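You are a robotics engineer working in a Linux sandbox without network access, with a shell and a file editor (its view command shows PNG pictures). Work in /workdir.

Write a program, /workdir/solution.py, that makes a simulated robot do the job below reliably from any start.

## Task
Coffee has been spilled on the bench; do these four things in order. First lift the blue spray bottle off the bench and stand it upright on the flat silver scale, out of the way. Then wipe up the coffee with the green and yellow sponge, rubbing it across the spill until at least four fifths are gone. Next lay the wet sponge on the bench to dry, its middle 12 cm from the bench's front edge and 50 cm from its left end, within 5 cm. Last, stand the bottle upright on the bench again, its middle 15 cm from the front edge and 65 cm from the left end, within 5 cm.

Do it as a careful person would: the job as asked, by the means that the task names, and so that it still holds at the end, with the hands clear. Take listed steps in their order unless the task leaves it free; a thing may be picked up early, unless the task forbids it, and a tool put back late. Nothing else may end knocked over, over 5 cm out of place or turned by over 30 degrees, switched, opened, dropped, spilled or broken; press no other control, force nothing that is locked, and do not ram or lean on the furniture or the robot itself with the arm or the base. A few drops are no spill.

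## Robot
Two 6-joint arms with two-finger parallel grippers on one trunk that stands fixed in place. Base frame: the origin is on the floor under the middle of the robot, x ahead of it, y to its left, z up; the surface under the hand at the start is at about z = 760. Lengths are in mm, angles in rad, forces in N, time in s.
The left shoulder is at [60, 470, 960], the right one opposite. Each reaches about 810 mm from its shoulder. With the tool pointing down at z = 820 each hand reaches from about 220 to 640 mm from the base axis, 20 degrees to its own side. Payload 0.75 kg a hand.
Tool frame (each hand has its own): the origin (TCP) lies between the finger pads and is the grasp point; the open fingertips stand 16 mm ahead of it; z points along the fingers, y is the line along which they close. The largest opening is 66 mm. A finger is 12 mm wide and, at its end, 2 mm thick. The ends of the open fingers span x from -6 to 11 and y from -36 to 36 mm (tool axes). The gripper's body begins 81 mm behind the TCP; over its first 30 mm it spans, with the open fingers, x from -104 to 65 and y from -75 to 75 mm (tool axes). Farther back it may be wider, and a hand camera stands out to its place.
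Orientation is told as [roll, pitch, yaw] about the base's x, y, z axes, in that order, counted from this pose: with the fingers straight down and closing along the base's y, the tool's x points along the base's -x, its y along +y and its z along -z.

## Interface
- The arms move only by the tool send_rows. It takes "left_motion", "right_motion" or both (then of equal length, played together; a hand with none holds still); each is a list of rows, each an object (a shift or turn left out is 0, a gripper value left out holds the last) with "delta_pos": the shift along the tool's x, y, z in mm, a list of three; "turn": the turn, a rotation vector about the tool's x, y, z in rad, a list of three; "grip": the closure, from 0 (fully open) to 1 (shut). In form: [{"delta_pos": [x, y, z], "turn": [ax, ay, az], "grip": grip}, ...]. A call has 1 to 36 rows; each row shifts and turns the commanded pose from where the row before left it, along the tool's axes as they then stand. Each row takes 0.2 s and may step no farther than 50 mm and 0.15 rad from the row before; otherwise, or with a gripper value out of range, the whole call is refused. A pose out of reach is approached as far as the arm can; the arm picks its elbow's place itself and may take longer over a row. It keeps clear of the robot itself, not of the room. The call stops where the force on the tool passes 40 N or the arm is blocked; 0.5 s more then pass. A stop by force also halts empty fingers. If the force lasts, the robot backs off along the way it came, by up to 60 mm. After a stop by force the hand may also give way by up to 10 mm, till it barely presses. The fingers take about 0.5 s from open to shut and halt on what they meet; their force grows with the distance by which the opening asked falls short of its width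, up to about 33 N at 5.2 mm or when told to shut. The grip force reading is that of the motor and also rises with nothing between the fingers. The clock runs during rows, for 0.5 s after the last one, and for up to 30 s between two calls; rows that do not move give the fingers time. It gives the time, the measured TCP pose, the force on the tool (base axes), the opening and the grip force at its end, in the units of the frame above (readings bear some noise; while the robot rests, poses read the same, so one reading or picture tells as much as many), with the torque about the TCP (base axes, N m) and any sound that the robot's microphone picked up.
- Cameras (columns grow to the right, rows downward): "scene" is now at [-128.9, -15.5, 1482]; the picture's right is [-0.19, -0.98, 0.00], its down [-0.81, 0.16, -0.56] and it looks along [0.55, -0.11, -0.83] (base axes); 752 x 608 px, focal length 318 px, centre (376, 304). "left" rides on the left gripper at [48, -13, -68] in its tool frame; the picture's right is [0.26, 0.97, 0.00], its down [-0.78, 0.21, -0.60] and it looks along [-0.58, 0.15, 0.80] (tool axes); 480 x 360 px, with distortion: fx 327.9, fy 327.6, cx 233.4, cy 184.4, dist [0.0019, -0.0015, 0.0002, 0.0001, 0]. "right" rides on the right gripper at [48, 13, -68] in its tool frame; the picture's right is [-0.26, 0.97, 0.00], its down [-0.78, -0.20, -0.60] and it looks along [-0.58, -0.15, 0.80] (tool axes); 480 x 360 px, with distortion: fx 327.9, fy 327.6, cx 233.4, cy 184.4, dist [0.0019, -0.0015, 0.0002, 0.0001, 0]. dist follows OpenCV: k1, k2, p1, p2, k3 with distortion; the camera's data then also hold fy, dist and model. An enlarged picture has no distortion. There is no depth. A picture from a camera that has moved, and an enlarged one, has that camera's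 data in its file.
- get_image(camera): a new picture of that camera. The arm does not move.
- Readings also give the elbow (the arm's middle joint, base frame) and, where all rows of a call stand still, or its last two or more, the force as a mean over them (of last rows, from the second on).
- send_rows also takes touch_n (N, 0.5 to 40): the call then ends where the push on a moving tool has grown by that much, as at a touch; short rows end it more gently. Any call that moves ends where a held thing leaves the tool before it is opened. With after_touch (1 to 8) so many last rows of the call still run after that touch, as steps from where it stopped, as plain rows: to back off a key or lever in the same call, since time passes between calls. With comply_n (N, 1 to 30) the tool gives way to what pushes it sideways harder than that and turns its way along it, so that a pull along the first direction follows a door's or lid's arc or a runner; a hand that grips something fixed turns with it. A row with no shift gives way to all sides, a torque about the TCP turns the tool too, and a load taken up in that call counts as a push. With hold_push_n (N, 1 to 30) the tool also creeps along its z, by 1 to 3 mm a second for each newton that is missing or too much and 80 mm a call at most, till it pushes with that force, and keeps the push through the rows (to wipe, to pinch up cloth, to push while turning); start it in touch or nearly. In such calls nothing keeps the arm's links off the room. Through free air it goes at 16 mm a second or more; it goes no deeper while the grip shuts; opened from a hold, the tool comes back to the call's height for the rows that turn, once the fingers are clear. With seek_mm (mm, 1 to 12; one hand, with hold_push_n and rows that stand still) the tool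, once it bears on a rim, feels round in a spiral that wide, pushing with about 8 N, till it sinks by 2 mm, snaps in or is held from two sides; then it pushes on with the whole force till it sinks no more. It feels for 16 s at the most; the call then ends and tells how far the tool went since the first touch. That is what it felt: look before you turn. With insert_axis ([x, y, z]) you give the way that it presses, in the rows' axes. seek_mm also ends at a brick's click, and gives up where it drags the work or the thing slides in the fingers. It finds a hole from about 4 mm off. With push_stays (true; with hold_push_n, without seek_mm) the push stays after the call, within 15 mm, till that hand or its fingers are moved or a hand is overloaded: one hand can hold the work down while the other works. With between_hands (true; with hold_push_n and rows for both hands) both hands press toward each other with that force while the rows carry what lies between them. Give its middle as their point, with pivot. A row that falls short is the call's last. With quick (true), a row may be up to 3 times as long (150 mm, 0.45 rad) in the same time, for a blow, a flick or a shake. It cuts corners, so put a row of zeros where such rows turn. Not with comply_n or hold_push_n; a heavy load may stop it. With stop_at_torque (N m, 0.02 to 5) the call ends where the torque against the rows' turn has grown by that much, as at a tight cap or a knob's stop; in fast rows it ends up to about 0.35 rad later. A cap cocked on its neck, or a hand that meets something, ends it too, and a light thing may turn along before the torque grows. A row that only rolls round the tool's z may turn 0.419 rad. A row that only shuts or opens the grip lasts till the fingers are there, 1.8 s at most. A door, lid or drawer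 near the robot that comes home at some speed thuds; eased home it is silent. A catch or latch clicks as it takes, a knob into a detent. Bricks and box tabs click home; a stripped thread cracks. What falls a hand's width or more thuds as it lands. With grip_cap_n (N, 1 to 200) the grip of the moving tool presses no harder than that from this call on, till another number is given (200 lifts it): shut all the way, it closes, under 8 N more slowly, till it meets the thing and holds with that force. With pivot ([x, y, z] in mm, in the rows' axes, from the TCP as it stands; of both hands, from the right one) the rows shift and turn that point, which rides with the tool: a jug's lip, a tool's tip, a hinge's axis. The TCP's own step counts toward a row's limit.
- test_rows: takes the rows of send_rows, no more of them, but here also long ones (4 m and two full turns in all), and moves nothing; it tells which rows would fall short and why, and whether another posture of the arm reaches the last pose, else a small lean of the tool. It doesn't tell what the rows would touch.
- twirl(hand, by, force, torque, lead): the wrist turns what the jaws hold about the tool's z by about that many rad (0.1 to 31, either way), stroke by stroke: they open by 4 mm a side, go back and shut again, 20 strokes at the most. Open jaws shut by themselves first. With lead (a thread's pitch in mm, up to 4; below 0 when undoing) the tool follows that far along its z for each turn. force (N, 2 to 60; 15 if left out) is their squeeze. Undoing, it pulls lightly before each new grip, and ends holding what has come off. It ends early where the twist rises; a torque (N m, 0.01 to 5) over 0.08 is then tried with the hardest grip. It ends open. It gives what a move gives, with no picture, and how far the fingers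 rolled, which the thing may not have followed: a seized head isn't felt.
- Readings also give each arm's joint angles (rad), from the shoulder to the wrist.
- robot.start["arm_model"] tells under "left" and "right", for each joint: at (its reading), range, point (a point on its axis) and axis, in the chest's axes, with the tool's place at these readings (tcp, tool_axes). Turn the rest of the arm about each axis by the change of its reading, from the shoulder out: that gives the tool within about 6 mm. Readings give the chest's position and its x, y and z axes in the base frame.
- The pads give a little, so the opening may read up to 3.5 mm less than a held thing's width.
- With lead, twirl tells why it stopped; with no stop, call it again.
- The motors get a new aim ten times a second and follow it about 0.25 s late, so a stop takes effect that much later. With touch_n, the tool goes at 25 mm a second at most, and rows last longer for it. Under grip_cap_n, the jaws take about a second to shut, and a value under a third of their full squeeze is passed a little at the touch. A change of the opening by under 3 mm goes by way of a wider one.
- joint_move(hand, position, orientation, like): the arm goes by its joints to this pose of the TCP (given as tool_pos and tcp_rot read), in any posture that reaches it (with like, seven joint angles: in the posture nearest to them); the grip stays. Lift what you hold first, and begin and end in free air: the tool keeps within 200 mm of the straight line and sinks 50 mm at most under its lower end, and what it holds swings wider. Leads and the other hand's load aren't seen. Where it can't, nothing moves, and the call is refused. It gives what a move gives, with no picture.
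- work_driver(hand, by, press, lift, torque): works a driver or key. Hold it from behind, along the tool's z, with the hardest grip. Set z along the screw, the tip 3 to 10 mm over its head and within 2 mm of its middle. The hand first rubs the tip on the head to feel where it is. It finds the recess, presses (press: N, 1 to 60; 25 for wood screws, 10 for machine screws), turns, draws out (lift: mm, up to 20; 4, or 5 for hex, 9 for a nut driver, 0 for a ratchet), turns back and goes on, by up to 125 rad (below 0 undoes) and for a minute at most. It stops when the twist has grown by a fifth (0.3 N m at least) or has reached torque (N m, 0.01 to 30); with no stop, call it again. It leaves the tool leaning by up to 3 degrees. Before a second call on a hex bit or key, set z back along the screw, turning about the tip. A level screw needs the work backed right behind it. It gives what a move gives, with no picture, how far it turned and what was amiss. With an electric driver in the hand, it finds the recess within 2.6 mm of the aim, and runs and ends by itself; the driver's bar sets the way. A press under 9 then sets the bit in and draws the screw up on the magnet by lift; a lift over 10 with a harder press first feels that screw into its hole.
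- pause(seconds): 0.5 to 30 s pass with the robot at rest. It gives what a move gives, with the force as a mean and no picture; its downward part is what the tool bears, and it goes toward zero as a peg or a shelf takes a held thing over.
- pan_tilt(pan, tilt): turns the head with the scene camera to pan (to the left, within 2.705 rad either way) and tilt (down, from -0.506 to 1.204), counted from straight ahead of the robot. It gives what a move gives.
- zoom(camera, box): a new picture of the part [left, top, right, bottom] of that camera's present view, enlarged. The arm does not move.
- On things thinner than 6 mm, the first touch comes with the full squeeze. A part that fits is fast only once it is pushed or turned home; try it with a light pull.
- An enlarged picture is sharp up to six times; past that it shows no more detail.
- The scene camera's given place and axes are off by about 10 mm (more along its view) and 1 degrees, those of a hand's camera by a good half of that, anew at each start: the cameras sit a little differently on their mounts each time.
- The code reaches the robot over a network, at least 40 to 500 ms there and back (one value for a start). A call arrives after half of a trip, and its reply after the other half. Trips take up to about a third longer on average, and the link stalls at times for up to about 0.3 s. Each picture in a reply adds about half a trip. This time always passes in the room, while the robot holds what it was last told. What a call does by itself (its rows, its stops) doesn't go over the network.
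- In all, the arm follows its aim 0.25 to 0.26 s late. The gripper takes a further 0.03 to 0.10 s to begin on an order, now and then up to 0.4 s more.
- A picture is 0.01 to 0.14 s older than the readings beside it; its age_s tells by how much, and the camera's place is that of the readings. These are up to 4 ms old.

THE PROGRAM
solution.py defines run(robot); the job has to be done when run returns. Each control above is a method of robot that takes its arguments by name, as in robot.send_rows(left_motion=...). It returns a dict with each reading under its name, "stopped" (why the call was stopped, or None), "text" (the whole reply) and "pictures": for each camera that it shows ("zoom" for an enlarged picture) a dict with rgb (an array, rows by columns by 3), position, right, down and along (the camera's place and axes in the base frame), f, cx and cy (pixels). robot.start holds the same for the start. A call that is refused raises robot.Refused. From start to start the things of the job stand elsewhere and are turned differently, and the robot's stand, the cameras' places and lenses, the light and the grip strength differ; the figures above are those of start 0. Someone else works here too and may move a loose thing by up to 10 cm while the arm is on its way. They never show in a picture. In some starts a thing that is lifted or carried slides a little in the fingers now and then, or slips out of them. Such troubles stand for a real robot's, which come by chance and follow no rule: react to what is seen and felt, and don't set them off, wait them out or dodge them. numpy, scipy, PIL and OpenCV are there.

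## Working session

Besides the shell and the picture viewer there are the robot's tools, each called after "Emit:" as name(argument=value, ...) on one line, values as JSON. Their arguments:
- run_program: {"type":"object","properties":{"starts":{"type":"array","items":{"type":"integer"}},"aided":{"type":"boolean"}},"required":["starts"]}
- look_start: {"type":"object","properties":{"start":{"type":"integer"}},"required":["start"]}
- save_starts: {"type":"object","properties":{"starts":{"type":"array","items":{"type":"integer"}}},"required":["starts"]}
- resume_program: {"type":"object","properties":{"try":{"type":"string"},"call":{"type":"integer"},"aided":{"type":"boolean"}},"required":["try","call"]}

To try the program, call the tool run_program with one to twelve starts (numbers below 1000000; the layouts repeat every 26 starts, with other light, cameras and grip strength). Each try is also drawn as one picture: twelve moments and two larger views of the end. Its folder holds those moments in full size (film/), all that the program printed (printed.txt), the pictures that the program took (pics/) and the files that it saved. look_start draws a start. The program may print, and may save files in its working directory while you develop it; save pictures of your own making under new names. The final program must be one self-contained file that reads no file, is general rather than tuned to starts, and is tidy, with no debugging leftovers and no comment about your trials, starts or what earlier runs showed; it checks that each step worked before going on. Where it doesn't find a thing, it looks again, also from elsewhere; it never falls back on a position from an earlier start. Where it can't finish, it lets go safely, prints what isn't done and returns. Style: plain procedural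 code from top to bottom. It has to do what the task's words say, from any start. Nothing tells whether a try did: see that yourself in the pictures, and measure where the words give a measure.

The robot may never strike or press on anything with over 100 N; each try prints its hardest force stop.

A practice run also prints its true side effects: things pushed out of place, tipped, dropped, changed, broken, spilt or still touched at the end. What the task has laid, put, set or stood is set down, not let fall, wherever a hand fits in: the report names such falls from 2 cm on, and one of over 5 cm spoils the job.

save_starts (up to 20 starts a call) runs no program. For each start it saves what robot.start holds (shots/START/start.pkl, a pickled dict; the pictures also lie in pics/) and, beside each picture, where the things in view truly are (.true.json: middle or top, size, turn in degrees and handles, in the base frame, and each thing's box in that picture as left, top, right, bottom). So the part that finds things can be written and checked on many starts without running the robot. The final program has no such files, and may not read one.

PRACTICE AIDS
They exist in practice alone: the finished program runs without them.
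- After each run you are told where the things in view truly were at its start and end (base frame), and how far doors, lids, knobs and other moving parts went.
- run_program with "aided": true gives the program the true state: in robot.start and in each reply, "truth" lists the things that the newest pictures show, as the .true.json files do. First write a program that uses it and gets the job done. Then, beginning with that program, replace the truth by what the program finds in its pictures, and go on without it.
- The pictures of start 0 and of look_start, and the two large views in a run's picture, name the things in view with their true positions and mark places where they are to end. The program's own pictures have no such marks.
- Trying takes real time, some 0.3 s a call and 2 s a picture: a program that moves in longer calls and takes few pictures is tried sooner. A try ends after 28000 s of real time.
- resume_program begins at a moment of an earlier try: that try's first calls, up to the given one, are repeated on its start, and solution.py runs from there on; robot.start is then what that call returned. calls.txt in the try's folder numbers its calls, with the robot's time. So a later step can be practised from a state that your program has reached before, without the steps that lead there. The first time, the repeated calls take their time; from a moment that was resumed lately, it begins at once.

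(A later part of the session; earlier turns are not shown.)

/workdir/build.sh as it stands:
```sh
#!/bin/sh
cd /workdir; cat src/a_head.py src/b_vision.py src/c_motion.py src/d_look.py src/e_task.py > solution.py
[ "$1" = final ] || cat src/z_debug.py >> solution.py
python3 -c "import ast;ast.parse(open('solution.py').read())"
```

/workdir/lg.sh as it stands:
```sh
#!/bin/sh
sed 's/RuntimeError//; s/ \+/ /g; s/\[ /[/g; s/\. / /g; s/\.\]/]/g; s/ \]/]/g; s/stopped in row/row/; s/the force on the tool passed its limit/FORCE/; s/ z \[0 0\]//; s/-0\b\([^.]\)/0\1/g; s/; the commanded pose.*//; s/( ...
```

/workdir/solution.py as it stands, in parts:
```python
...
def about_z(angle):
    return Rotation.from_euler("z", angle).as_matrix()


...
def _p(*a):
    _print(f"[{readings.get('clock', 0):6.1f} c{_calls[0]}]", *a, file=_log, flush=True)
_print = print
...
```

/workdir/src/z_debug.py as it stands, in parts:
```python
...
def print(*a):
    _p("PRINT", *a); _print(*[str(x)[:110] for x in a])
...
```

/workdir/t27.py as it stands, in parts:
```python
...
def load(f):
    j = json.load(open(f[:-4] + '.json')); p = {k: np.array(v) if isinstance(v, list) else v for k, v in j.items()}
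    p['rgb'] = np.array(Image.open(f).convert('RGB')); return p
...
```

Emit:
resume_program(try="058_start55", call=36, aided=true)

```text
start 55: the program ran to its end; ended at 153 s after 47 calls; force stops 0; side effects: sponge was laid on the spill, not wiped over it; picture: runs/059_start55/film.png
truly, at the start (base frame, mm): glass cleaner bottle middle [403.0, 18.0, 872.0], turned -83.0 degrees; flat digital scale pan top [378.0, -200.0, 778.0], turned -90.0 degrees; bench sponge middle [374.0, 219.0, 776.0]; bench front top [410.0, -350.0, 760.0], turned -90.0 degrees; glass cleaner bottle trigger middle [399.0, 49.0, 940.0], turned to -0.0 degrees (shut 0.0, open 20.0); flat digital scale middle [360.0, -200.0, 769.0], turned -90.0 degrees; flat digital scale tare button middle [274.0, -255.0, 779.0], slid to -0.0 (shut 0.0, open 2.0); undersize washer middle [519.0, -122.0, 765.0], turned -90.0 degrees; black hex nut middle [520.0, -83.0, 767.0], turned -70.0 degrees; blue goods tray middle [540.0, -80.0, 771.0], turned -90.0 degrees; ink pad middle [528.0, 310.0, 767.0], turned -90.0 degrees; large washer middle [560.0, -120.0, 765.0], turned -90.0 degrees; long hex bolt middle [560.0, -40.0, 769.0], turned 10.0 degrees; pen middle [525.0, 100.0, 765.0], turned -94.0 degrees; count key middle [625.0, 181.0, 804.0], slid to -0.0 (shut 0.0, open 4.0); measure key middle [625.0, 127.0, 804.0], slid to -0.0 (shut 0.0, open 4.0)
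truly, at the end (base frame, mm): glass cleaner bottle middle [414.0, -44.0, 872.0], turned 175.0 degrees; flat digital scale pan top [378.0, -200.0, 778.0], turned -90.0 degrees; bench sponge middle [381.0, 328.0, 776.0]; bench front top [410.0, -350.0, 760.0], turned -90.0 degrees; blue dust cloth middle [350.0, 489.0, 764.0], its own corners [[234.0, 593.0, 764.0], [245.0, 376.0, 763.0], [463.0, 387.0, 767.0], [453.0, 602.0, 765.0]], 100% lying open; old yellow lot card middle [528.0, 520.0, 760.0], its own corners [[493.0, 585.0, 760.0], [487.0, 458.0, 760.0], [563.0, 454.0, 760.0], [569.0, 581.0, 760.0]], 100% lying open; flat digital scale tare button middle [274.0, -255.0, 779.0], slid to -0.0 (shut 0.0, open 2.0); ink pad middle [528.0, 310.0, 767.0], turned -90.0 degrees; red reject tray middle [594.0, -412.0, 774.0], turned -90.0 degrees; flat digital scale middle [360.0, -200.0, 769.0], turned -90.0 degrees; white lot card middle [620.0, 480.0, 760.0], turned -86.0 degrees; ink pad lid middle [602.0, 310.0, 765.0], turned to 182.0 degrees (shut 0.0, open 182.0); green pass tray middle [594.0, -335.0, 774.0], turned -90.0 degrees
truly, parts that move: glass cleaner bottle trigger turns from 0 (shut) to 20 (open) degrees: -0 at the start, -0 to -0 on the way, -0 at the end; flat digital scale tare button slides from 0 (shut) to 2 (open) mm: -0 at the start, -0 to -0 on the way, -0 at the end; count key slides from 0 (shut) to 4 (open) mm: -0 at the start, -0 to -0 on the way, -0 at the end; measure key slides from 0 (shut) to 4 (open) mm: -0 at the start, -0 to -0 on the way, -0 at the end; clear lot key slides from 0 (shut) to 4 (open) mm: -0 at the start, -0 to -0 on the way, -0 at the end; ink pad lid turns from 0 (shut) to 182 (open) degrees: 182 at the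 start, 182 to 182 on the way, 182 at the end; add to lot key slides from 0 (shut) to 4 (open) mm: -0 at the start, -0 to -0 on the way, -0 at the end; top lamp switch turns from -22 (shut) to 22 (open) degrees: 22 at the start, 22 to 22 on the way, 22 at the end
STATE [414.0, -44.0, 872.0] tilt 0
```

Emit:
resume_program(try="058_start54", call=197, aided=true)

```text
start 54: the program ran to its end; ended at 372 s after 45 calls; force stops 0; side effects: sponge was laid on the spill, not wiped over it; picture: runs/060_start54/film.png
truly, at the start (base frame, mm): glass cleaner bottle middle [440.0, 117.0, 872.0], turned -71.0 degrees; flat digital scale pan top [378.0, -100.0, 778.0], turned -90.0 degrees; bench sponge middle [348.0, 229.0, 776.0]; bench front top [410.0, -250.0, 760.0], turned -90.0 degrees; glass cleaner bottle trigger middle [430.0, 146.0, 940.0], turned to -0.0 degrees (shut 0.0, open 20.0); flat digital scale middle [360.0, -100.0, 769.0], turned -90.0 degrees; flat digital scale tare button middle [274.0, -155.0, 779.0], slid to -0.0 (shut 0.0, open 2.0); black hex nut middle [520.0, 17.0, 767.0], turned -70.0 degrees; undersize washer middle [519.0, -22.0, 765.0], turned -90.0 degrees; thin hex bolt middle [516.0, 58.0, 768.0], turned -12.0 degrees; blue goods tray middle [540.0, 20.0, 771.0], turned -90.0 degrees; large washer middle [560.0, -20.0, 765.0], turned -90.0 degrees; long hex bolt middle [560.0, 60.0, 769.0], turned 10.0 degrees; ink pad middle [528.0, 410.0, 767.0], turned -90.0 degrees; blue dust cloth middle [350.0, 589.0, 764.0], its own corners [[234.0, 693.0, 764.0], [245.0, 476.0, 763.0], [463.0, 487.0, 767.0], [453.0, 702.0, 765.0]], 100% lying open; clear lot key middle [625.0, 119.0, 804.0], slid to -0.0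 (shut 0.0, open 4.0)
truly, at the end (base frame, mm): glass cleaner bottle middle [384.0, 41.0, 872.0], turned 1.0 degrees; flat digital scale pan top [378.0, -100.0, 778.0], turned -90.0 degrees; bench sponge middle [348.0, 229.0, 776.0]; bench front top [410.0, -250.0, 760.0], turned -90.0 degrees; blue dust cloth middle [350.0, 589.0, 764.0], its own corners [[234.0, 693.0, 764.0], [245.0, 476.0, 763.0], [463.0, 487.0, 767.0], [453.0, 702.0, 765.0]], 100% lying open; ink pad middle [528.0, 410.0, 767.0], turned -90.0 degrees; old yellow lot card middle [528.0, 620.0, 760.0], its own corners [[493.0, 685.0, 760.0], [487.0, 559.0, 760.0], [563.0, 555.0, 760.0], [569.0, 681.0, 760.0]], 100% lying open; ink pad lid middle [602.0, 410.0, 765.0], turned to 182.0 degrees (shut 0.0, open 182.0); glass cleaner bottle trigger middle [354.0, 41.0, 940.0], turned to -0.0 degrees (shut 0.0, open 20.0); count key middle [625.0, 281.0, 804.0], slid to -0.0 (shut 0.0, open 4.0); pen middle [525.0, 200.0, 765.0], turned -94.0 degrees
truly, parts that move: glass cleaner bottle trigger turns from 0 (shut) to 20 (open) degrees: -0 at the start, -0 to -0 on the way, -0 at the end; flat digital scale tare button slides from 0 (shut) to 2 (open) mm: -0 at the start, -0 to -0 on the way, -0 at the end; clear lot key slides from 0 (shut) to 4 (open) mm: -0 at the start, -0 to -0 on the way, -0 at the end; ink pad lid turns from 0 (shut) to 182 (open) degrees: 182 at the start, 182 to 182 on the way, 182 at the end; count key slides from 0 (shut) to 4 (open) mm: -0 at the start, -0 to -0 on the way, -0 at the end; measure key slides from 0 (shut) to 4 (open) mm: -0 at the start, -0 to -0 on the way, -0 at the end; main switch turns from -22 (shut) to 22 (open) degrees: 22 at the start, 22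 to 22 on the way, 22 at the end; field knob turns from -35 (shut) to 35 (open) degrees: -35 at the start, -35 to -35 on the way, -35 at the end
STATE [384.0, 41.0, 872.0] tilt 0
```

```bash
cd /workdir && cp -r src /tmp/src_ctx10_b && cat > src/y_moved.py <<'E'


# ======== practice harness: the first sight before each grip is off, as if the thing had been moved since
_rng = np.random.default_rng(); _todo = {}
def _off(pose, name):
    key = (name, _stepname[0])
    if key in _todo: return pose
    _todo[key] = 1; a, r = _rng.uniform(0, 2 * np.pi), _rng.uniform(25, 100)
    pos = pose[0] + r * np.array([np.cos(a), np.sin(a), 0]); pos[0] = min(max(pos[0], 290), 470)
    _p("MOVED", name, pos - pose[0]); _print("moved", name, np.round(pose[0] - pos)[:2], end="; ")
    return pos, about_z(_rng.uniform(-0.3, 0.3)) @ pose[1]
_fb, _fs, _complete, _stepname = find_bottle, find_sponge, complete, [None]
def find_bottle(robot):
    pose = _fb(robot)
    return pose if _stepname[0] == "check_places" else _off(pose, "bottle")
def find_sponge(robot):
    shape, pose = _fs(robot)
    return shape, _off(pose, "sponge") if _stepname[0] == "wipe_spill" else pose
def complete(robot, step):
    _stepname[0] = step.__name__; return _complete(robot, step)
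E
./build.sh && cat src/y_moved.py >> solution.py
```

```text
(no output)
```

Emit:
run_program(starts=[0,2,5,10,13,19], aided=true)

```text
start 0: the program ran to its end; ended at 274 s after 157 calls; force stops 0; side effects: none; picture: runs/061_start0/film.png
truly, at the start (base frame, mm): glass cleaner bottle middle [436.0, -102.0, 872.0], turned 76.0 degrees; flat digital scale pan top [378.0, -300.0, 778.0], turned -90.0 degrees; bench sponge middle [333.0, 193.0, 776.0]; bench front top [410.0, -450.0, 760.0], turned -90.0 degrees; glass cleaner bottle trigger middle [428.0, -132.0, 940.0], turned to -0.0 degrees (shut 0.0, open 20.0); flat digital scale middle [360.0, -300.0, 769.0], turned -90.0 degrees; flat digital scale tare button middle [274.0, -355.0, 779.0], slid to -0.0 (shut 0.0, open 2.0); black hex nut middle [520.0, -183.0, 767.0], turned -70.0 degrees; undersize washer middle [519.0, -222.0, 765.0], turned -90.0 degrees; thin hex bolt middle [516.0, -142.0, 768.0], turned -12.0 degrees; blue goods tray middle [540.0, -180.0, 771.0], turned -90.0 degrees; large washer middle [560.0, -220.0, 765.0], turned -90.0 degrees; long hex bolt middle [560.0, -140.0, 769.0], turned 10.0 degrees; clear lot key middle [625.0, -81.0, 804.0], slid to -0.0 (shut 0.0, open 4.0); pen middle [525.0, 0.0, 765.0], turned -94.0 degrees; grey console cable middle [635.0, -235.0, 765.0]
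truly, at the end (base frame, mm): glass cleaner bottle middle [371.0, -104.0, 872.0], turned 62.0 degrees; flat digital scale pan top [378.0, -300.0, 778.0], turned -90.0 degrees; bench sponge middle [337.0, 51.0, 776.0]; bench front top [410.0, -450.0, 760.0], turned -90.0 degrees; blue dust cloth middle [350.0, 389.0, 764.0], its own corners [[234.0, 493.0, 764.0], [245.0, 276.0, 763.0], [463.0, 287.0, 767.0], [453.0, 502.0, 765.0]], 100% lying open; flat digital scale tare button middle [274.0, -355.0, 779.0], slid to -0.0 (shut 0.0, open 2.0); flat digital scale middle [360.0, -300.0, 769.0], turned -90.0 degrees; old yellow lot card middle [528.0, 420.0, 760.0], its own corners [[493.0, 485.0, 760.0], [487.0, 358.0, 760.0], [563.0, 354.0, 760.0], [569.0, 481.0, 760.0]], 100% lying open; glass cleaner bottle trigger middle [357.0, -131.0, 940.0], turned to -0.0 degrees (shut 0.0, open 20.0); red reject tray middle [594.0, -512.0, 774.0], turned -90.0 degrees; green pass tray middle [594.0, -435.0, 774.0], turned -90.0 degrees; white lot card middle [620.0, 380.0, 760.0], turned -86.0 degrees; ink pad middle [528.0, 210.0, 767.0], turned -90.0 degrees
truly, parts that move: glass cleaner bottle trigger turns from 0 (shut) to 20 (open) degrees: -0 at the start, -0 to -0 on the way, -0 at the end; flat digital scale tare button slides from 0 (shut) to 2 (open) mm: -0 at the start, -0 to -0 on the way, -0 at the end; clear lot key slides from 0 (shut) to 4 (open) mm: -0 at the start, -0 to -0 on the way, -0 at the end; add to lot key slides from 0 (shut) to 4 (open) mm: -0 at the start, -0 to -0 on the way, -0 at the end; measure key slides from 0 (shut) to 4 (open) mm: -0 at the start, -0 to -0 on the way, -0 at the end; top lamp switch turns from -22 (shut) to 22 (open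) degrees: 22 at the start, 22 to 22 on the way, 22 at the end; field knob turns from -35 (shut) to 35 (open) degrees: -35 at the start, -35 to -35 on the way, -35 at the end; ink pad lid turns from 0 (shut) to 182 (open) degrees: 182 at the start, 182 to 182 on the way, 182 at the end
moved bottle [-34. -30.]; moved sponge [42. 40.]; Starting afresh, as the sponge is not where it was seen
moved bottle [-73. -21.]; Starting afresh, as the bottle is not where it was seen
All four steps are done.

start 2: the program ran to its end; ended at 265 s after 137 calls; force stops 0; side effects: none; picture: runs/061_start2/film.png
truly, at the start (base frame, mm): glass cleaner bottle middle [440.0, 117.0, 872.0], turned -71.0 degrees; flat digital scale pan top [378.0, -100.0, 778.0], turned -90.0 degrees; bench sponge middle [348.0, 229.0, 776.0]; bench front top [410.0, -250.0, 760.0], turned -90.0 degrees; glass cleaner bottle trigger middle [430.0, 146.0, 940.0], turned to -0.0 degrees (shut 0.0, open 20.0); flat digital scale middle [360.0, -100.0, 769.0], turned -90.0 degrees; flat digital scale tare button middle [274.0, -155.0, 779.0], slid to -0.0 (shut 0.0, open 2.0); undersize washer middle [519.0, -22.0, 765.0], turned -90.0 degrees; black hex nut middle [520.0, 17.0, 767.0], turned -70.0 degrees; thin hex bolt middle [516.0, 58.0, 768.0], turned -12.0 degrees; blue goods tray middle [540.0, 20.0, 771.0], turned -90.0 degrees; large washer middle [560.0, -20.0, 765.0], turned -90.0 degrees; long hex bolt middle [560.0, 60.0, 769.0], turned 10.0 degrees; grey console cable middle [635.0, -35.0, 765.0]; pen middle [525.0, 200.0, 765.0], turned -94.0 degrees; ink pad middle [528.0, 410.0, 767.0], turned -90.0 degrees
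truly, at the end (base frame, mm): glass cleaner bottle middle [363.0, 104.0, 872.0], turned -85.0 degrees; flat digital scale pan top [378.0, -100.0, 778.0], turned -90.0 degrees; bench sponge middle [339.0, 245.0, 776.0]; bench front top [410.0, -250.0, 760.0], turned -90.0 degrees; blue dust cloth middle [350.0, 589.0, 764.0], its own corners [[234.0, 693.0, 764.0], [245.0, 476.0, 763.0], [463.0, 487.0, 767.0], [453.0, 702.0, 765.0]], 100% lying open; glass cleaner bottle trigger middle [360.0, 134.0, 940.0], turned to -0.0 degrees (shut 0.0, open 20.0); ink pad middle [528.0, 410.0, 767.0], turned -90.0 degrees; old yellow lot card middle [528.0, 620.0, 760.0], its own corners [[494.0, 685.0, 760.0], [487.0, 558.0, 760.0], [563.0, 554.0, 760.0], [569.0, 681.0, 760.0]], 100% lying open; ink pad lid middle [602.0, 410.0, 765.0], turned to 182.0 degrees (shut 0.0, open 182.0)
truly, parts that move: glass cleaner bottle trigger turns from 0 (shut) to 20 (open) degrees: -0 at the start, -0 to -0 on the way, -0 at the end; flat digital scale tare button slides from 0 (shut) to 2 (open) mm: -0 at the start, -0 to -0 on the way, -0 at the end; ink pad lid turns from 0 (shut) to 182 (open) degrees: 182 at the start, 182 to 182 on the way, 182 at the end; count key slides from 0 (shut) to 4 (open) mm: -0 at the start, -0 to -0 on the way, -0 at the end; measure key slides from 0 (shut) to 4 (open) mm: -0 at the start, -0 to -0 on the way, -0 at the end; back light switch turns from -22 (shut) to 22 (open) degrees: 22 at the start, 22 to 22 on the way, 22 at the end; top lamp switch turns from -22 (shut) to 22 (open) degrees: 22 at the start, 22 to 22 on the way, 22 at the end; main switch turns from -22 (shut) to 22 (open) degrees: 22 at the start, 22 to 22 on the way, 22 at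 the end
moved bottle [-28. -25.]; moved sponge [-61.  25.]; Starting afresh, as the sponge is not where it was seen
moved bottle [-46.  35.]; Starting afresh, as the bottle is not where it was seen
All four steps are done.

start 5: the program ran to its end; ended at 297 s after 170 calls; force stops 0; side effects: none; picture: runs/061_start5/film.png
truly, at the start (base frame, mm): glass cleaner bottle middle [420.0, -1.0, 872.0], turned -56.0 degrees; flat digital scale pan top [378.0, -200.0, 778.0], turned -90.0 degrees; bench sponge middle [384.0, 271.0, 776.0]; bench front top [410.0, -350.0, 760.0], turned -90.0 degrees; glass cleaner bottle trigger middle [403.0, 24.0, 940.0], turned to -0.0 degrees (shut 0.0, open 20.0); flat digital scale middle [360.0, -200.0, 769.0], turned -90.0 degrees; flat digital scale tare button middle [274.0, -255.0, 779.0], slid to -0.0 (shut 0.0, open 2.0); ink pad middle [528.0, 310.0, 767.0], turned -90.0 degrees; black hex nut middle [520.0, -83.0, 767.0], turned -70.0 degrees; pen middle [525.0, 100.0, 765.0], turned -94.0 degrees; undersize washer middle [519.0, -122.0, 765.0], turned -90.0 degrees; thin hex bolt middle [516.0, -42.0, 768.0], turned -12.0 degrees; blue goods tray middle [540.0, -80.0, 771.0], turned -90.0 degrees; count key middle [625.0, 181.0, 804.0], slid to -0.0 (shut 0.0, open 4.0); large washer middle [560.0, -120.0, 765.0], turned -90.0 degrees; long hex bolt middle [560.0, -40.0, 769.0], turned 10.0 degrees
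truly, at the end (base frame, mm): glass cleaner bottle middle [372.0, 6.0, 872.0], turned -88.0 degrees; flat digital scale pan top [378.0, -200.0, 778.0], turned -90.0 degrees; bench sponge middle [330.0, 163.0, 776.0]; bench front top [410.0, -350.0, 760.0], turned -90.0 degrees; blue dust cloth middle [350.0, 489.0, 764.0], its own corners [[234.0, 593.0, 764.0], [245.0, 376.0, 763.0], [463.0, 387.0, 767.0], [453.0, 602.0, 765.0]], 100% lying open; flat digital scale tare button middle [274.0, -255.0, 779.0], slid to -0.0 (shut 0.0, open 2.0); old yellow lot card middle [528.0, 520.0, 760.0], its own corners [[493.0, 585.0, 760.0], [487.0, 458.0, 760.0], [563.0, 454.0, 760.0], [569.0, 581.0, 760.0]], 100% lying open; ink pad middle [528.0, 310.0, 767.0], turned -90.0 degrees; red reject tray middle [594.0, -412.0, 774.0], turned -90.0 degrees; flat digital scale middle [360.0, -200.0, 769.0], turned -90.0 degrees; glass cleaner bottle trigger middle [371.0, 37.0, 940.0], turned to -0.0 degrees (shut 0.0, open 20.0); white lot card middle [620.0, 480.0, 760.0], turned -86.0 degrees; green pass tray middle [594.0, -335.0, 774.0], turned -90.0 degrees; ink pad lid middle [602.0, 310.0, 765.0], turned to 182.0 degrees (shut 0.0, open 182.0)
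truly, parts that move: glass cleaner bottle trigger turns from 0 (shut) to 20 (open) degrees: -0 at the start, -0 to -0 on the way, -0 at the end; flat digital scale tare button slides from 0 (shut) to 2 (open) mm: -0 at the start, -0 to -0 on the way, -0 at the end; count key slides from 0 (shut) to 4 (open) mm: -0 at the start, -0 to -0 on the way, -0 at the end; clear lot key slides from 0 (shut) to 4 (open) mm: -0 at the start, -0 to -0 on the way, -0 at the end; ink pad lid turns from 0 (shut) to 182 (open) degrees: 182 at the start, 182 to 182 on the way, 182 at the end; main switch turns from -22 (shut) to 22 (open) degrees: 22 at the start, 22 to 22 on the way, 22 at the end; measure key slides from 0 (shut) to 4 (open) mm: -0 at the start, -0 to -0 on the way, -0 at the end; back light switch turns from -22 (shut) to 22 (open) degrees: 22 at the start, 22 to 22 on the way, 22 at the end
moved bottle [-22. -87.]; Starting afresh, as the bottle is not where it was seen
moved sponge [-24.   9.]; Starting afresh, as the sponge is not where it was seen
moved bottle [-97.  -6.]; Starting afresh, as the bottle is not where it was seen
All four steps are done.

start 10: the program ran to its end; ended at 419 s after 222 calls; force stops 4, the hardest at 40 N; side effects: none; picture: runs/061_start10/film.png
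truly, at the start (base frame, mm): glass cleaner bottle middle [479.0, 15.0, 872.0], turned -6.0 degrees; flat digital scale pan top [428.0, -150.0, 778.0], turned -90.0 degrees; bench sponge middle [493.0, 204.0, 776.0]; bench front top [460.0, -300.0, 760.0], turned -90.0 degrees; glass cleaner bottle trigger middle [448.0, 18.0, 940.0], turned to -0.0 degrees (shut 0.0, open 20.0); flat digital scale middle [410.0, -150.0, 769.0], turned -90.0 degrees; flat digital scale tare button middle [324.0, -205.0, 779.0], slid to -0.0 (shut 0.0, open 2.0); undersize washer middle [569.0, -72.0, 765.0], turned -90.0 degrees; black hex nut middle [570.0, -33.0, 767.0], turned -70.0 degrees; thin hex bolt middle [566.0, 8.0, 768.0], turned -12.0 degrees; blue goods tray middle [590.0, -30.0, 771.0], turned -90.0 degrees; large washer middle [610.0, -70.0, 765.0], turned -90.0 degrees; long hex bolt middle [610.0, 10.0, 769.0], turned 10.0 degrees; pen middle [575.0, 150.0, 765.0], turned -94.0 degrees; clear lot key middle [675.0, 69.0, 804.0], slid to -0.0 (shut 0.0, open 4.0); grey console cable middle [685.0, -84.0, 765.0]
truly, at the end (base frame, mm): glass cleaner bottle middle [417.0, 51.0, 872.0], turned 34.0 degrees; flat digital scale pan top [428.0, -150.0, 778.0], turned -90.0 degrees; bench sponge middle [386.0, 199.0, 776.0]; bench front top [460.0, -300.0, 760.0], turned -90.0 degrees; blue dust cloth middle [400.0, 539.0, 764.0], its own corners [[284.0, 643.0, 764.0], [295.0, 426.0, 763.0], [513.0, 437.0, 767.0], [503.0, 652.0, 765.0]], 100% lying open; flat digital scale tare button middle [324.0, -205.0, 779.0], slid to -0.0 (shut 0.0, open 2.0); ink pad middle [578.0, 360.0, 767.0], turned -90.0 degrees; old yellow lot card middle [578.0, 570.0, 760.0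], its own corners [[543.0, 635.0, 760.0], [537.0, 509.0, 760.0], [613.0, 505.0, 760.0], [619.0, 631.0, 760.0]], 100% lying open; glass cleaner bottle trigger middle [392.0, 34.0, 940.0], turned to -0.0 degrees (shut 0.0, open 20.0)
truly, parts that move: glass cleaner bottle trigger turns from 0 (shut) to 20 (open) degrees: -0 at the start, -0 to -0 on the way, -0 at the end; flat digital scale tare button slides from 0 (shut) to 2 (open) mm: -0 at the start, -0 to -0 on the way, -0 at the end; clear lot key slides from 0 (shut) to 4 (open) mm: -0 at the start, -0 to -0 on the way, -0 at the end; add to lot key slides from 0 (shut) to 4 (open) mm: -0 at the start, -0 to -0 on the way, -0 at the end; measure key slides from 0 (shut) to 4 (open) mm: -0 at the start, -0 to -0 on the way, -0 at the end; field knob turns from -35 (shut) to 35 (open) degrees: -35 at the start, -35 to -35 on the way, -35 at the end; top lamp switch turns from -22 (shut) to 22 (open) degrees: 22 at the start, 22 to 22 on the way, 22 at the end; back light switch turns from -22 (shut) to 22 (open) degrees: 22 at the start, 22 to 22 on the way, 22 at the end
moved bottle [15. 13.]; Starting afresh, as the bottle slid in the fingers
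Starting afresh, as the bottle slid in the fingers
moved sponge [20. -1.]; moved bottle [ 39. -56.]; Starting afresh, as the bottle is not where it was seen
All four steps are done.

start 13: the program ran to its end; ended at 269 s after 174 calls; force stops 0; side effects: none; picture: runs/061_start13/film.png
truly, at the start (base frame, mm): glass cleaner bottle middle [434.0, 36.0, 872.0], turned -68.0 degrees; flat digital scale pan top [378.0, -150.0, 778.0], turned -90.0 degrees; bench sponge middle [363.0, 206.0, 776.0]; bench front top [410.0, -300.0, 760.0], turned -90.0 degrees; glass cleaner bottle trigger middle [422.0, 64.0, 940.0], turned to -0.0 degrees (shut 0.0, open 20.0); flat digital scale middle [360.0, -150.0, 769.0], turned -90.0 degrees; flat digital scale tare button middle [274.0, -205.0, 779.0], slid to -0.0 (shut 0.0, open 2.0); undersize washer middle [519.0, -72.0, 765.0], turned -90.0 degrees; black hex nut middle [520.0, -33.0, 767.0], turned -70.0 degrees; thin hex bolt middle [516.0, 8.0, 768.0], turned -12.0 degrees; blue goods tray middle [540.0, -30.0, 771.0], turned -90.0 degrees; large washer middle [560.0, -70.0, 765.0], turned -90.0 degrees; pen middle [525.0, 150.0, 765.0], turned -94.0 degrees; long hex bolt middle [560.0, 10.0, 769.0], turned 10.0 degrees; ink pad middle [528.0, 360.0, 767.0], turned -90.0 degrees; count key middle [625.0, 231.0, 804.0], slid to -0.0 (shut 0.0, open 4.0)
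truly, at the end (base frame, mm): glass cleaner bottle middle [369.0, 54.0, 872.0], turned -103.0 degrees; flat digital scale pan top [378.0, -150.0, 778.0], turned -90.0 degrees; bench sponge middle [333.0, 205.0, 776.0]; bench front top [410.0, -300.0, 760.0], turned -90.0 degrees; blue dust cloth middle [350.0, 539.0, 764.0], its own corners [[234.0, 643.0, 764.0], [245.0, 426.0, 763.0], [463.0, 437.0, 767.0], [453.0, 652.0, 765.0]], 100% lying open; ink pad middle [528.0, 360.0, 767.0], turned -90.0 degrees; glass cleaner bottle trigger middle [375.0, 84.0, 940.0], turned to -0.0 degrees (shut 0.0, open 20.0); old yellow lot card middle [528.0, 570.0, 760.0], its own corners [[493.0, 635.0, 760.0], [487.0, 509.0, 760.0], [563.0, 505.0, 760.0], [569.0, 631.0, 760.0]], 100% lying open; flat digital scale tare button middle [274.0, -205.0, 779.0], slid to -0.0 (shut 0.0, open 2.0); red reject tray middle [594.0, -362.0, 774.0], turned -90.0 degrees; ink pad lid middle [602.0, 360.0, 765.0], turned to 182.0 degrees (shut 0.0, open 182.0); white lot card middle [620.0, 530.0, 760.0], turned -86.0 degrees
truly, parts that move: glass cleaner bottle trigger turns from 0 (shut) to 20 (open) degrees: -0 at the start, -0 to -0 on the way, -0 at the end; flat digital scale tare button slides from 0 (shut) to 2 (open) mm: -0 at the start, -0 to -0 on the way, -0 at the end; count key slides from 0 (shut) to 4 (open) mm: -0 at the start, -0 to -0 on the way, -0 at the end; clear lot key slides from 0 (shut) to 4 (open) mm: -0 at the start, -0 to -0 on the way, -0 at the end; ink pad lid turns from 0 (shut) to 182 (open) degrees: 182 at the start, 182 to 182 on the way, 182 at the end; measure key slides from 0 (shut) to 4 (open) mm: -0 at the start, -0 to -0 on the way, -0 at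 the end; add to lot key slides from 0 (shut) to 4 (open) mm: -0 at the start, -0 to -0 on the way, -0 at the end; main switch turns from -22 (shut) to 22 (open) degrees: 22 at the start, 22 to 22 on the way, 22 at the end
moved bottle [-27. -81.]; Starting afresh, as the bottle is not where it was seen
moved sponge [ 6. 30.]; moved bottle [-52.  51.]; Starting afresh, as the bottle is not where it was seen
All four steps are done.

start 19: the program ran to its end; ended at 234 s after 138 calls; force stops 0; side effects: none; picture: runs/061_start19/film.png
truly, at the start (base frame, mm): glass cleaner bottle middle [477.0, 2.0, 872.0], turned 24.0 degrees; flat digital scale pan top [428.0, -150.0, 778.0], turned -90.0 degrees; bench sponge middle [378.0, 202.0, 776.0]; bench front top [460.0, -300.0, 760.0], turned -90.0 degrees; glass cleaner bottle trigger middle [449.0, -10.0, 940.0], turned to -0.0 degrees (shut 0.0, open 20.0); flat digital scale middle [410.0, -150.0, 769.0], turned -90.0 degrees; flat digital scale tare button middle [324.0, -205.0, 779.0], slid to -0.0 (shut 0.0, open 2.0); undersize washer middle [569.0, -72.0, 765.0], turned -90.0 degrees; black hex nut middle [570.0, -33.0, 767.0], turned -70.0 degrees; blue goods tray middle [590.0, -30.0, 771.0], turned -90.0 degrees; large washer middle [610.0, -70.0, 765.0], turned -90.0 degrees; long hex bolt middle [610.0, 10.0, 769.0], turned 10.0 degrees; pen middle [575.0, 150.0, 765.0], turned -94.0 degrees; clear lot key middle [675.0, 69.0, 804.0], slid to -0.0 (shut 0.0, open 4.0); grey console cable middle [685.0, -85.0, 765.0]; add to lot key middle [675.0, 123.0, 804.0], slid to -0.0 (shut 0.0, open 4.0)
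truly, at the end (base frame, mm): glass cleaner bottle middle [415.0, 53.0, 872.0], turned 33.0 degrees; flat digital scale pan top [428.0, -150.0, 778.0], turned -90.0 degrees; bench sponge middle [388.0, 196.0, 776.0]; bench front top [460.0, -300.0, 760.0], turned -90.0 degrees; blue dust cloth middle [400.0, 539.0, 764.0], its own corners [[284.0, 643.0, 764.0], [295.0, 426.0, 763.0], [513.0, 437.0, 767.0], [503.0, 652.0, 765.0]], 100% lying open; flat digital scale tare button middle [324.0, -205.0, 779.0], slid to -0.0 (shut 0.0, open 2.0); ink pad middle [578.0, 360.0, 767.0], turned -90.0 degrees; old yellow lot card middle [578.0, 570.0, 760.0], its own corners [[544.0, 635.0, 760.0], [537.0, 508.0, 760.0], [613.0, 504.0, 760.0], [619.0, 631.0, 760.0]], 100% lying open; glass cleaner bottle trigger middle [389.0, 37.0, 940.0], turned to -0.0 degrees (shut 0.0, open 20.0)
truly, parts that move: glass cleaner bottle trigger turns from 0 (shut) to 20 (open) degrees: -0 at the start, -0 to -0 on the way, -0 at the end; flat digital scale tare button slides from 0 (shut) to 2 (open) mm: -0 at the start, -0 to -0 on the way, -0 at the end; clear lot key slides from 0 (shut) to 4 (open) mm: -0 at the start, -0 to -0 on the way, -0 at the end; add to lot key slides from 0 (shut) to 4 (open) mm: -0 at the start, -0 to -0 on the way, -0 at the end; field knob turns from -35 (shut) to 35 (open) degrees: -35 at the start, -35 to -35 on the way, -35 at the end; measure key slides from 0 (shut) to 4 (open) mm: -0 at the start, -0 to -0 on the way, -0 at the end; top lamp switch turns from -22 (shut) to 22 (open) degrees: 22 at the start, 22 to 22 on the way, 22 at the end; count key slides from 0 (shut) to 4 (open) mm: -0 at the start, -0 to -0 on the way, -0 at the end
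moved bottle [28.  2.]; moved sponge [-66. -25.]; Starting afresh, as the sponge is not where it was seen
moved bottle [ 40. -36.]; Starting afresh, as the bottle is not where it was seen
All four steps are done.
```

```bash
cd /workdir && ./lg.sh 061_start10 | grep -vE "scale_outline" | sed -n 3,75p | cut -c1-165
```

```text
[14.2 c4] move r at [307.9 -501.8 1071.2] err [-2.1 -1.8 1.2] rot 1.5 w 399 F [-6 3 -5] op 66.0
[22.0 c12] head_mount -> [7 0.1 13.7 0 0 0] 
[24.3 c15] find_scale -> ([407.5 -147.5 778], <yaw 0.0>) 
[24.3 c17] find_bottle -> ([484.6 14.2 760], <yaw 174.8>) fit0 q [86 81] err [-2.9 -0.1 0.5]
[24.3 c17] MOVED bottle [-14.6 -13.2 0]
[24.3 c17] plan_carry -> ((right, 3.14, 1.33, 0.00), [425.5 -147.5 778]) 
[33.9 c18] move r at [352.8 -94.3 1011] err [-0.6 -1 -11] rot 1.7 w 486 F [-11 -15 -5] op 66.0
[33.9 c19] measure -> ([499.4 7.6 760.9], <yaw 173.0 z [2.2 -2.1]>) d [29.4 6.6 0.9] in tool [-157.5 -11.8 94.3] fit1 q [76 73] err [12 -6.3 1.8]
[39.6 c20] move r at [401.8 41.6 1020.8] err [1.4 0.2 -2.1] rot 0.4 w 567 F [-7 -29 -3] op 66.0
[42.2 c21] move r at [401.1 42.6 930.3] err [0.7 1.2 1.2] rot 0.2 w 557 F [1 6 5] op 66.0
[42.2 c22] measure -> ([504.2 -2.2 756], <yaw 173.8 z [3.9 -4]>) d [4.8 -9.8 -4.9] in tool [-61.7 -30.3 94.4] fit2 q [67 81] err [16.8 -16.3 -2.8]
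[45.4 c23] move r at [418.2 8.5 947.5] err [-1.6 0.2 -4.9] rot 0.3 w 526 F [7 24 -5] op 66.0
[49.6 c25] move r at [502.9 -1.4 966.2] err [0.7 0.5 -0.8] rot 0.4 w 553 F [-13 -22 1] op 66.0
[51.2 c26] set_grip -> 24.40 [503.3 0.5 966.2] 22.9
[51.2 c27] sight -> ([488.7 9.6 760], <yaw 173.7 z [0 0]>) d [-15.5 11.8 0] fit3 q [4 95] err [2.2 -1.5 -0.5] tilt 1
[53.0 c28] move r at [502.7 -0.9 967.8] err [-0.6 -1.4 -10.4] rot 1.2 w 555 F [-3 -8 -11] op 23.9
[55.3 c29] move r at [503.2 1.2 976.6] err [-0.1 0.7 -31.6] rot 3.0 w 558 F [7 14 -20] op 23.7
[57.1 c30] send RAISED ('the right arm was stopped: row 5 (right hand): FORCE at 40 N 
[60.9 c32] move r at [503.5 2.9 984.6] err [0.2 2.4 -23.6] rot 2.2 w 561 F [9 19 -15] op 23.7
[60.9 c33] sight -> ([487.7 10 777.4], <yaw 173.8 z [0.3 0.5]>) d [-1.2 -1.9 -1] fit4 q [9 95] err [-2.8 5 0] tilt 4
[60.9 c33] PRINT Starting afresh, as the bottle slid in the fingers
[62.8 c34] send RAISED ('the right arm was stopped: row 2 (right hand): FORCE at 40 N 
[65.6 c36] move r at [502.7 1.7 982.1] err [-0.6 1.2 -2.5] rot 0.6 w 560 F [9 17 -7] op 23.7
[66.9 c37] move r at [503.3 2 979.3] err [0.6 0.3 2.2] rot 0.5 w 561 F [0 3 0] op 23.7
[68.1 c38] move r at [503.3 1 974.3] err [0.6 -0.7 0] rot 0.1 w 559 F [1 7 1] op 23.7
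[69.3 c39] move r at [503 1.1 969.6] err [0.3 -0.6 0.3] rot 0.3 w 558 F [0 2 1] op 23.7
[70.5 c40] move r at [501.9 1.5 968] err [-0.8 -0.2 3.4] rot 0.4 w 557 F [-5 -12 2] op 23.7
[71.7 c41] move r at [503.7 1.8 968.1] err [1 0.1 5.1] rot 0.4 w 558 F [-14 -24 1] op 23.7
[72.9 c42] move r at [504.5 1.3 967.5] err [1.8 -0.4 4.4] rot 0.7 w 558 F [6 11 8] op 23.7
[72.9 c42] lower_till_borne 
[74.5 c43] set_grip -> 66.00 [503.5 1.1 962] 0.1
[77.0 c44] move r at [439 7.9 995.3] err [0.9 0.1 -2.3] rot 0.5 w 542 F [11 25 -4] op 66.0
[79.0 c45] move r at [426.4 -7.6 1052.7] err [-0.2 0.2 2.7] rot 0.3 w 538 F [10 25 -1] op 66.0
[90.3 c47] move r at [311 -501 1066.9] err [1 -1 -3.1] rot 2.1 w 399 F [-8 2 -7] op 66.0
[90.3 c47] let_go 
[90.3 c50] find_bottle -> ([488.6 -3 760], <yaw 176.8>) fit5 q [85 80] err [-2.9 0.4 0.5]
[90.3 c50] plan_carry -> ((right, 3.14, 1.33, 0.00), [425.5 -147.5 778]) 
[97.8 c51] move r at [370 -96.6 1015.6] err [0.5 -2.3 -6.4] rot 1.6 w 495 F [-11 -13 -3] op 66.0
[97.8 c52] measure -> ([503.9 -8.5 759.6], <yaw 172.5 z [2.4 -2.1]>) d [15.3 -5.4 -0.4] in tool [-138 -9.5 95.3] fit6 q [84 73] err [12.5 -4.4 0.5]
[103.7 c53] move r at [406.4 28 1020.3] err [1.4 1.7 -1.3] rot 0.4 w 557 F [-6 -26 -1] op 66.0
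[106.3 c54] move r at [405 26.8 929.5] err [0 0.5 1.3] rot 0.3 w 544 F [2 4 5] op 66.0
[106.3 c55] measure -> ([503.3 -19.9 755], <yaw 173.8 z [3.7 -4.3]>) d [-0.6 -11.4 -4.7] in tool [-60.4 -31.8 90.4] fit7 q [68 81] err [11.8 -16 -3.9]
[109.8 c56] move r at [418.6 -9.1 946.2] err [-0.3 0.2 -4.9] rot 0.4 w 509 F [7 23 -7] op 66.0
[112.8 c57] move r at [500 -20.4 969.2] err [-1.3 -0.7 3.2] rot 0.2 w 534 F [-12 -21 2] op 66.0
[114.4 c58] set_grip -> 24.40 [500.4 -19.5 968.9] 22.9
[114.4 c59] sight -> ([487.5 -7.3 760], <yaw 173.7 z [0 0]>) d [-0.2 0.8 0] fit8 q [5 95] err [-2.9 -0.4 -0.5] tilt 2
[116.1 c60] move r at [500.3 -19 969] err [-0.1 0.5 -11.9] rot 1.2 w 537 F [-2 -4 -12] op 24.2
[118.4 c61] move r at [500.4 -19.3 979.7] err [0 0.2 -31.2] rot 2.8 w 542 F [10 14 -22] op 23.7
[119.8 c62] send RAISED ('the right arm was stopped: row 4 (right hand): FORCE at 40 N 
[123.8 c64] move r at [501 -18.2 982.3] err [0.6 1.3 -28.6] rot 2.8 w 543 F [5 13 -20] op 23.7
[123.8 c65] sight -> ([486.9 -10.1 772.6], <yaw 173.7 z [0.3 1]>) d [-1.2 -4 -0.8] fit9 q [7 96] err [-5.6 5.9 0.2] tilt 3
[123.8 c65] PRINT Starting afresh, as the bottle slid in the fingers
[125.6 c66] send RAISED ('the right arm was stopped: row 2 (right hand): FORCE at 40 N 
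[128.4 c68] move r at [501 -19.4 982.2] err [0.6 0.1 -0.1] rot 0.3 w 542 F [13 19 -8] op 23.7
[129.5 c69] move r at [500.7 -19.8 977.2] err [-0.3 -0.4 0] rot 0.1 w 541 F [-3 -5 -1] op 23.7
[130.7 c70] move r at [500.8 -19.1 972.8] err [-0.2 0.3 0.6] rot 0.1 w 541 F [1 4 0] op 23.7
[131.9 c71] move r at [501.3 -18.6 970.5] err [0.3 0.8 2.7] rot 0.4 w 540 F [2 5 3] op 23.7
[133.1 c72] move r at [502 -19 970.1] err [1 0.4 4.6] rot 0.8 w 539 F [3 11 5] op 23.7
[134.6 c73] move r at [501.9 -20 970.1] err [0.9 -0.6 5] rot 0.6 w 540 F [-11 -22 2] op 23.7
[135.8 c74] move r at [502.1 -19.5 970.1] err [1.1 -0.1 5] rot 0.5 w 540 F [-7 -12 5] op 23.7
[137.0 c75] move r at [502.2 -18.9 970] err [1.2 0.5 4.9] rot 0.8 w 540 F [6 9 9] op 23.7
[137.0 c75] lower_till_borne 
[138.3 c76] set_grip -> 66.00 [499.9 -18.6 958.1] 0.0
[140.8 c77] move r at [434.4 -11.2 991.3] err [-0.2 0.1 -2.4] rot 0.7 w 525 F [11 24 -4] op 66.0
[142.8 c78] move r at [427.8 -18.8 1049.9] err [-0.3 0.1 -0.1] rot 0.1 w 530 F [0 -2 -9] op 66.0
[153.9 c80] move r at [309.4 -501.4 1065.1] err [-0.6 -1.4 -4.9] rot 2.3 w 396 F [-12 3 -10] op 66.0
[153.9 c80] let_go 
[153.9 c83] find_bottle -> ([493.5 -21.5 760], <yaw 177.0>) fit10 q [84 80] err [-3 0.9 0.5]
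[153.9 c83] plan_carry -> ((right, 3.14, 1.16, 0.00), [425.5 -147.5 778]) 
[160.9 c84] move r at [391.2 -131.2 1017.3] err [2 -1.8 -4.7] rot 1.3 w 483 F [-12 -14 -5] op 66.0
[160.9 c85] measure -> ([513.3 -22.5 759.9], <yaw 171.1 z [2.3 -1.7]>) d [19.9 -1 -0.1] in tool [-140.5 -10.9 97.5] fit11 q [82 68] err [16.9 0.8 0.8]
[166.5 c86] move r at [409.9 15.7 1021.3] err [-1.1 1.2 -0.6] rot 0.4 w 561 F [-8 -27 -4] op 66.0
[168.9 c87] move r at [411.8 15.9 946] err [0.8 1.4 1.2] rot 0.3 w 546 F [0 7 6] op 66.0
```

```bash
cd /workdir && ./lg.sh 061_start10 | grep -vE "scale_outline" | sed -n 76,92p | cut -c1-165; for r in $(ls runs | grep -E "start(10|62|36|15|41|67|18|70|19|71|44|45)$" | grep -E "^0(3[5-9]|4[0-5]|58|61)"); do echo "== $r"; [ -f runs/$r/log.txt ] && ./lg.sh $r | grep -E "plan_carry|PRINT" | head -3 | cut -c1-120; done
```

```text
[168.9 c88] measure -> ([496.7 -34.1 752.5], <yaw 172.8 z [3.5 -4.8]>) d [-16.6 -11.6 -7.4] in tool [-51.8 -35.8 76.8] fit12 q [79 81] err [0.3 -11 -6.4]
[171.8 c89] move r at [410.9 -22.6 958.2] err [-1.4 0.3 -3.7] rot 0.4 w 504 F [7 23 -3] op 66.0
[174.8 c90] move r at [494.6 -33.5 965] err [-0.2 0.3 1.5] rot 0.7 w 530 F [-14 -21 1] op 66.0
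[176.4 c91] set_grip -> 23.90 [495.7 -32 965] 22.7
[176.4 c92] sight -> ([495 -20.3 760], <yaw 172.7>) d [14 1.2 0] fit13 q [0 94] err [-1.5 3.7 -0.5] tilt 1
[178.1 c93] move r at [495 -34 968.2] err [-0.7 -2 -8.8] rot 1.4 w 532 F [0 -2 -10] op 23.7
[180.3 c94] move r at [496.1 -30.9 993.7] err [0.4 1.1 -13.3] rot 1.3 w 540 F [3 8 -14] op 23.7
[181.6 c95] move r at [495.6 -32.4 1010.6] err [-0.1 -0.4 3.6] rot 0.5 w 539 F [14 22 -8] op 23.7
[181.6 c96] sight -> ([496.3 -20.8 806.5], <yaw 172.7 z [-0.3 0]>) d [1.4 -0.1 0.9] fit14 q [0 92] err [-0.1 4.2 1] tilt 1
[185.8 c97] move r at [425.2 -160.8 1012.1] err [-1 -1.6 5.1] rot 1.1 w 382 F [9 19 -8] op 23.7
[185.8 c99] sight -> ([426.9 -155.7 809.8], <yaw -179.8 z [-0.7 1.3]>) d [2.4 -6.5 2.7] fit15 q [65 93] err [-1.6 -3.7 3.2] tilt 1
[189.0 c100] move r at [429 -153.9 992.2] err [0.2 -1.3 3.8] rot 0.6 w 381 F [-8 -12 -3] op 23.7
[190.2 c101] move r at [429.4 -152.9 988.4] err [0.4 1 1.2] rot 0.3 w 380 F [1 3 2] op 23.7
[191.4 c102] move r at [429.3 -154.7 983.9] err [0.3 -0.8 0.5] rot 0.1 w 378 F [-1 -1 2] op 23.7
[192.6 c103] move r at [430.1 -154.3 983.8] err [1.1 -0.4 4.9] rot 0.5 w 377 F [0 2 5] op 23.7
[193.8 c104] move r at [430.4 -153.6 983.5] err [1.4 0.3 4.7] rot 0.7 w 377 F [2 0 10] op 23.7
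[193.8 c104] lower_till_borne 
== 045_start62
[19.7 c16] plan_carry -> ((left, 3.14, 1.33, 0.00), [438 0.7 760]) 
[65.1 c47] plan_carry -> ((right, 3.14, 1.33, 0.00), [423.6 -147.4 778]) 
[108.7 c77] plan_carry -> ((right, 3.14, 0.99, 0.79), [417 47.6 760]) 
== 058_start62
[19.6 c16] plan_carry -> ((left, 3.14, 1.33, 0.00), [438 0.7 760]) 
[64.0 c44] plan_carry -> ((right, 3.14, 1.33, 0.00), [423.6 -147.4 778]) 
[97.0 c72] PRINT neither arm reaches the fallen bottle
== 061_start10
[24.3 c17] plan_carry -> ((right, 3.14, 1.33, 0.00), [425.5 -147.5 778]) 
[60.9 c33] PRINT Starting afresh, as the bottle slid in the fingers
[90.3 c50] plan_carry -> ((right, 3.14, 1.33, 0.00), [425.5 -147.5 778]) 
== 061_start19
[22.9 c17] plan_carry -> ((right, 3.14, 1.16, 0.26), [428 -150 778]) 
[71.5 c52] plan_carry -> ((left, 3.14, 0.26, -1.05), [394 51.7 760]) 
[86.1 c55] PRINT Starting afresh, as the sponge is not where it was seen
```

```bash
cd /workdir && cat > t57.py <<'E'
import glob, pickle, numpy as np, re
S = {"left": np.array([60.0, 470.0, 960.0]), "right": np.array([60.0, -470.0, 960.0])}
rows = []
for f in sorted(glob.glob('runs/0[3-6]*/joints.pkl')):
    try: J = pickle.load(open(f, 'rb'))
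    except Exception: continue
    for j in J:
        if 20 < j['opening'] < 27 and len(j['path']) > 2:
            dz = (j['J'] @ (j['path'][-1] - j['path'][0]))[2]
            if dz > 22:
                r = np.linalg.norm((j['pose'][0] - S[j['hand']])[:2]); w = np.linalg.norm((j['pose'][0] - 200 * j['pose'][1][:, 2] - S[j['hand']])[:2])
                rows.append((r, w, j['got'][0][2] - j['pose'][0][2], j['hand'][0], f[5:-11], np.degrees(np.arccos(-j['pose'][1][2, 2]))))
rows.sort()
for r in rows:
    if r[0] > 600: print(f'{r[0]:.0f} w{r[1]:.0f} err {r[2]:.0f} {r[3]} {r[4]} lean {r[5]:.0f}')
print(len(rows), np.percentile([r[2] for r in rows if r[0] <= 600], (0, 5, 50, 100)))
E
python3 t57.py
```

```text
602 w504 err -10 r 058_start62 lean 72
603 w457 err -5 r 042_start63 lean 58
603 w476 err -8 r 034_start73 lean 45
603 w457 err -8 r 045_start65 lean 47
603 w504 err -10 r 045_start62 lean 72
603 w480 err -5 r 033_start55 lean 65
604 w463 err -9 l 033_start57 lean 45
604 w466 err -8 l 044_start83 lean 44
604 w481 err -5 r 044_start81 lean 65
605 w466 err -7 l 061_start5 lean 44
608 w495 err -7 l 033_start62 lean 76
609 w511 err -8 l 033_start62 lean 55
609 w451 err -6 r 031_start46 lean 56
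609 w477 err -5 r 034_start67 lean 70
611 w494 err -7 l 033_start62 lean 76
611 w498 err -6 l 033_start62 lean 76
611 w466 err -0 r 044_start77 lean 46
612 w467 err -2 r 031_start51 lean 47
614 w502 err -8 l 033_start62 lean 76
615 w467 err 0 r 034_start65 lean 48
615 w467 err -7 l 041_start49 lean 48
615 w467 err -8 l 039_start49 lean 48
616 w467 err -7 l 036_start49 lean 48
616 w467 err -8 l 037_start49 lean 48
616 w483 err -9 r 034_start70 lean 70
617 w469 err -8 l 031_start49 lean 48
617 w471 err -7 l 034_start75 lean 47
618 w521 err -13 r 061_start10 lean 62
618 w472 err -11 r 033_start62 lean 78
619 w505 err 9 l 033_start57 lean 45
619 w509 err 8 l 044_start83 lean 44
620 w459 err -1 r 061_start13 lean 59
620 w520 err -11 l 034_start67 lean 74
621 w490 err -8 l 033_start62 lean 76
621 w485 err -8 l 058_start62 lean 76
622 w509 err 8 l 061_start5 lean 44
622 w474 err 1 r 045_start65 lean 48
623 w488 err -8 l 045_start62 lean 76
623 w503 err 8 l 034_start75 lean 47
624 w504 err 7 l 041_start49 lean 48
624 w503 err 8 l 039_start49 lean 48
624 w504 err 8 l 036_start49 lean 48
624 w503 err 8 l 037_start49 lean 48
625 w507 err 5 l 031_start49 lean 48
626 w466 err -2 r 035_start13 lean 58
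630 w531 err -31 r 061_start10 lean 72
630 w531 err -29 r 061_start10 lean 72
633 w477 err -1 r 034_start67 lean 61
634 w476 err -10 r 061_start19 lean 67
639 w475 err -9 r 034_start71 lean 67
646 w549 err -32 r 061_start10 lean 72
646 w549 err -24 r 061_start10 lean 72
651 w491 err -10 l 033_start54 lean 57
658 w494 err 0 r 035_start2 lean 59
662 w497 err 2 r 041_start2 lean 59
669 w504 err 2 r 044_start80 lean 59
180 [-10.2    -8.285  -3.9     9.5  ]
```

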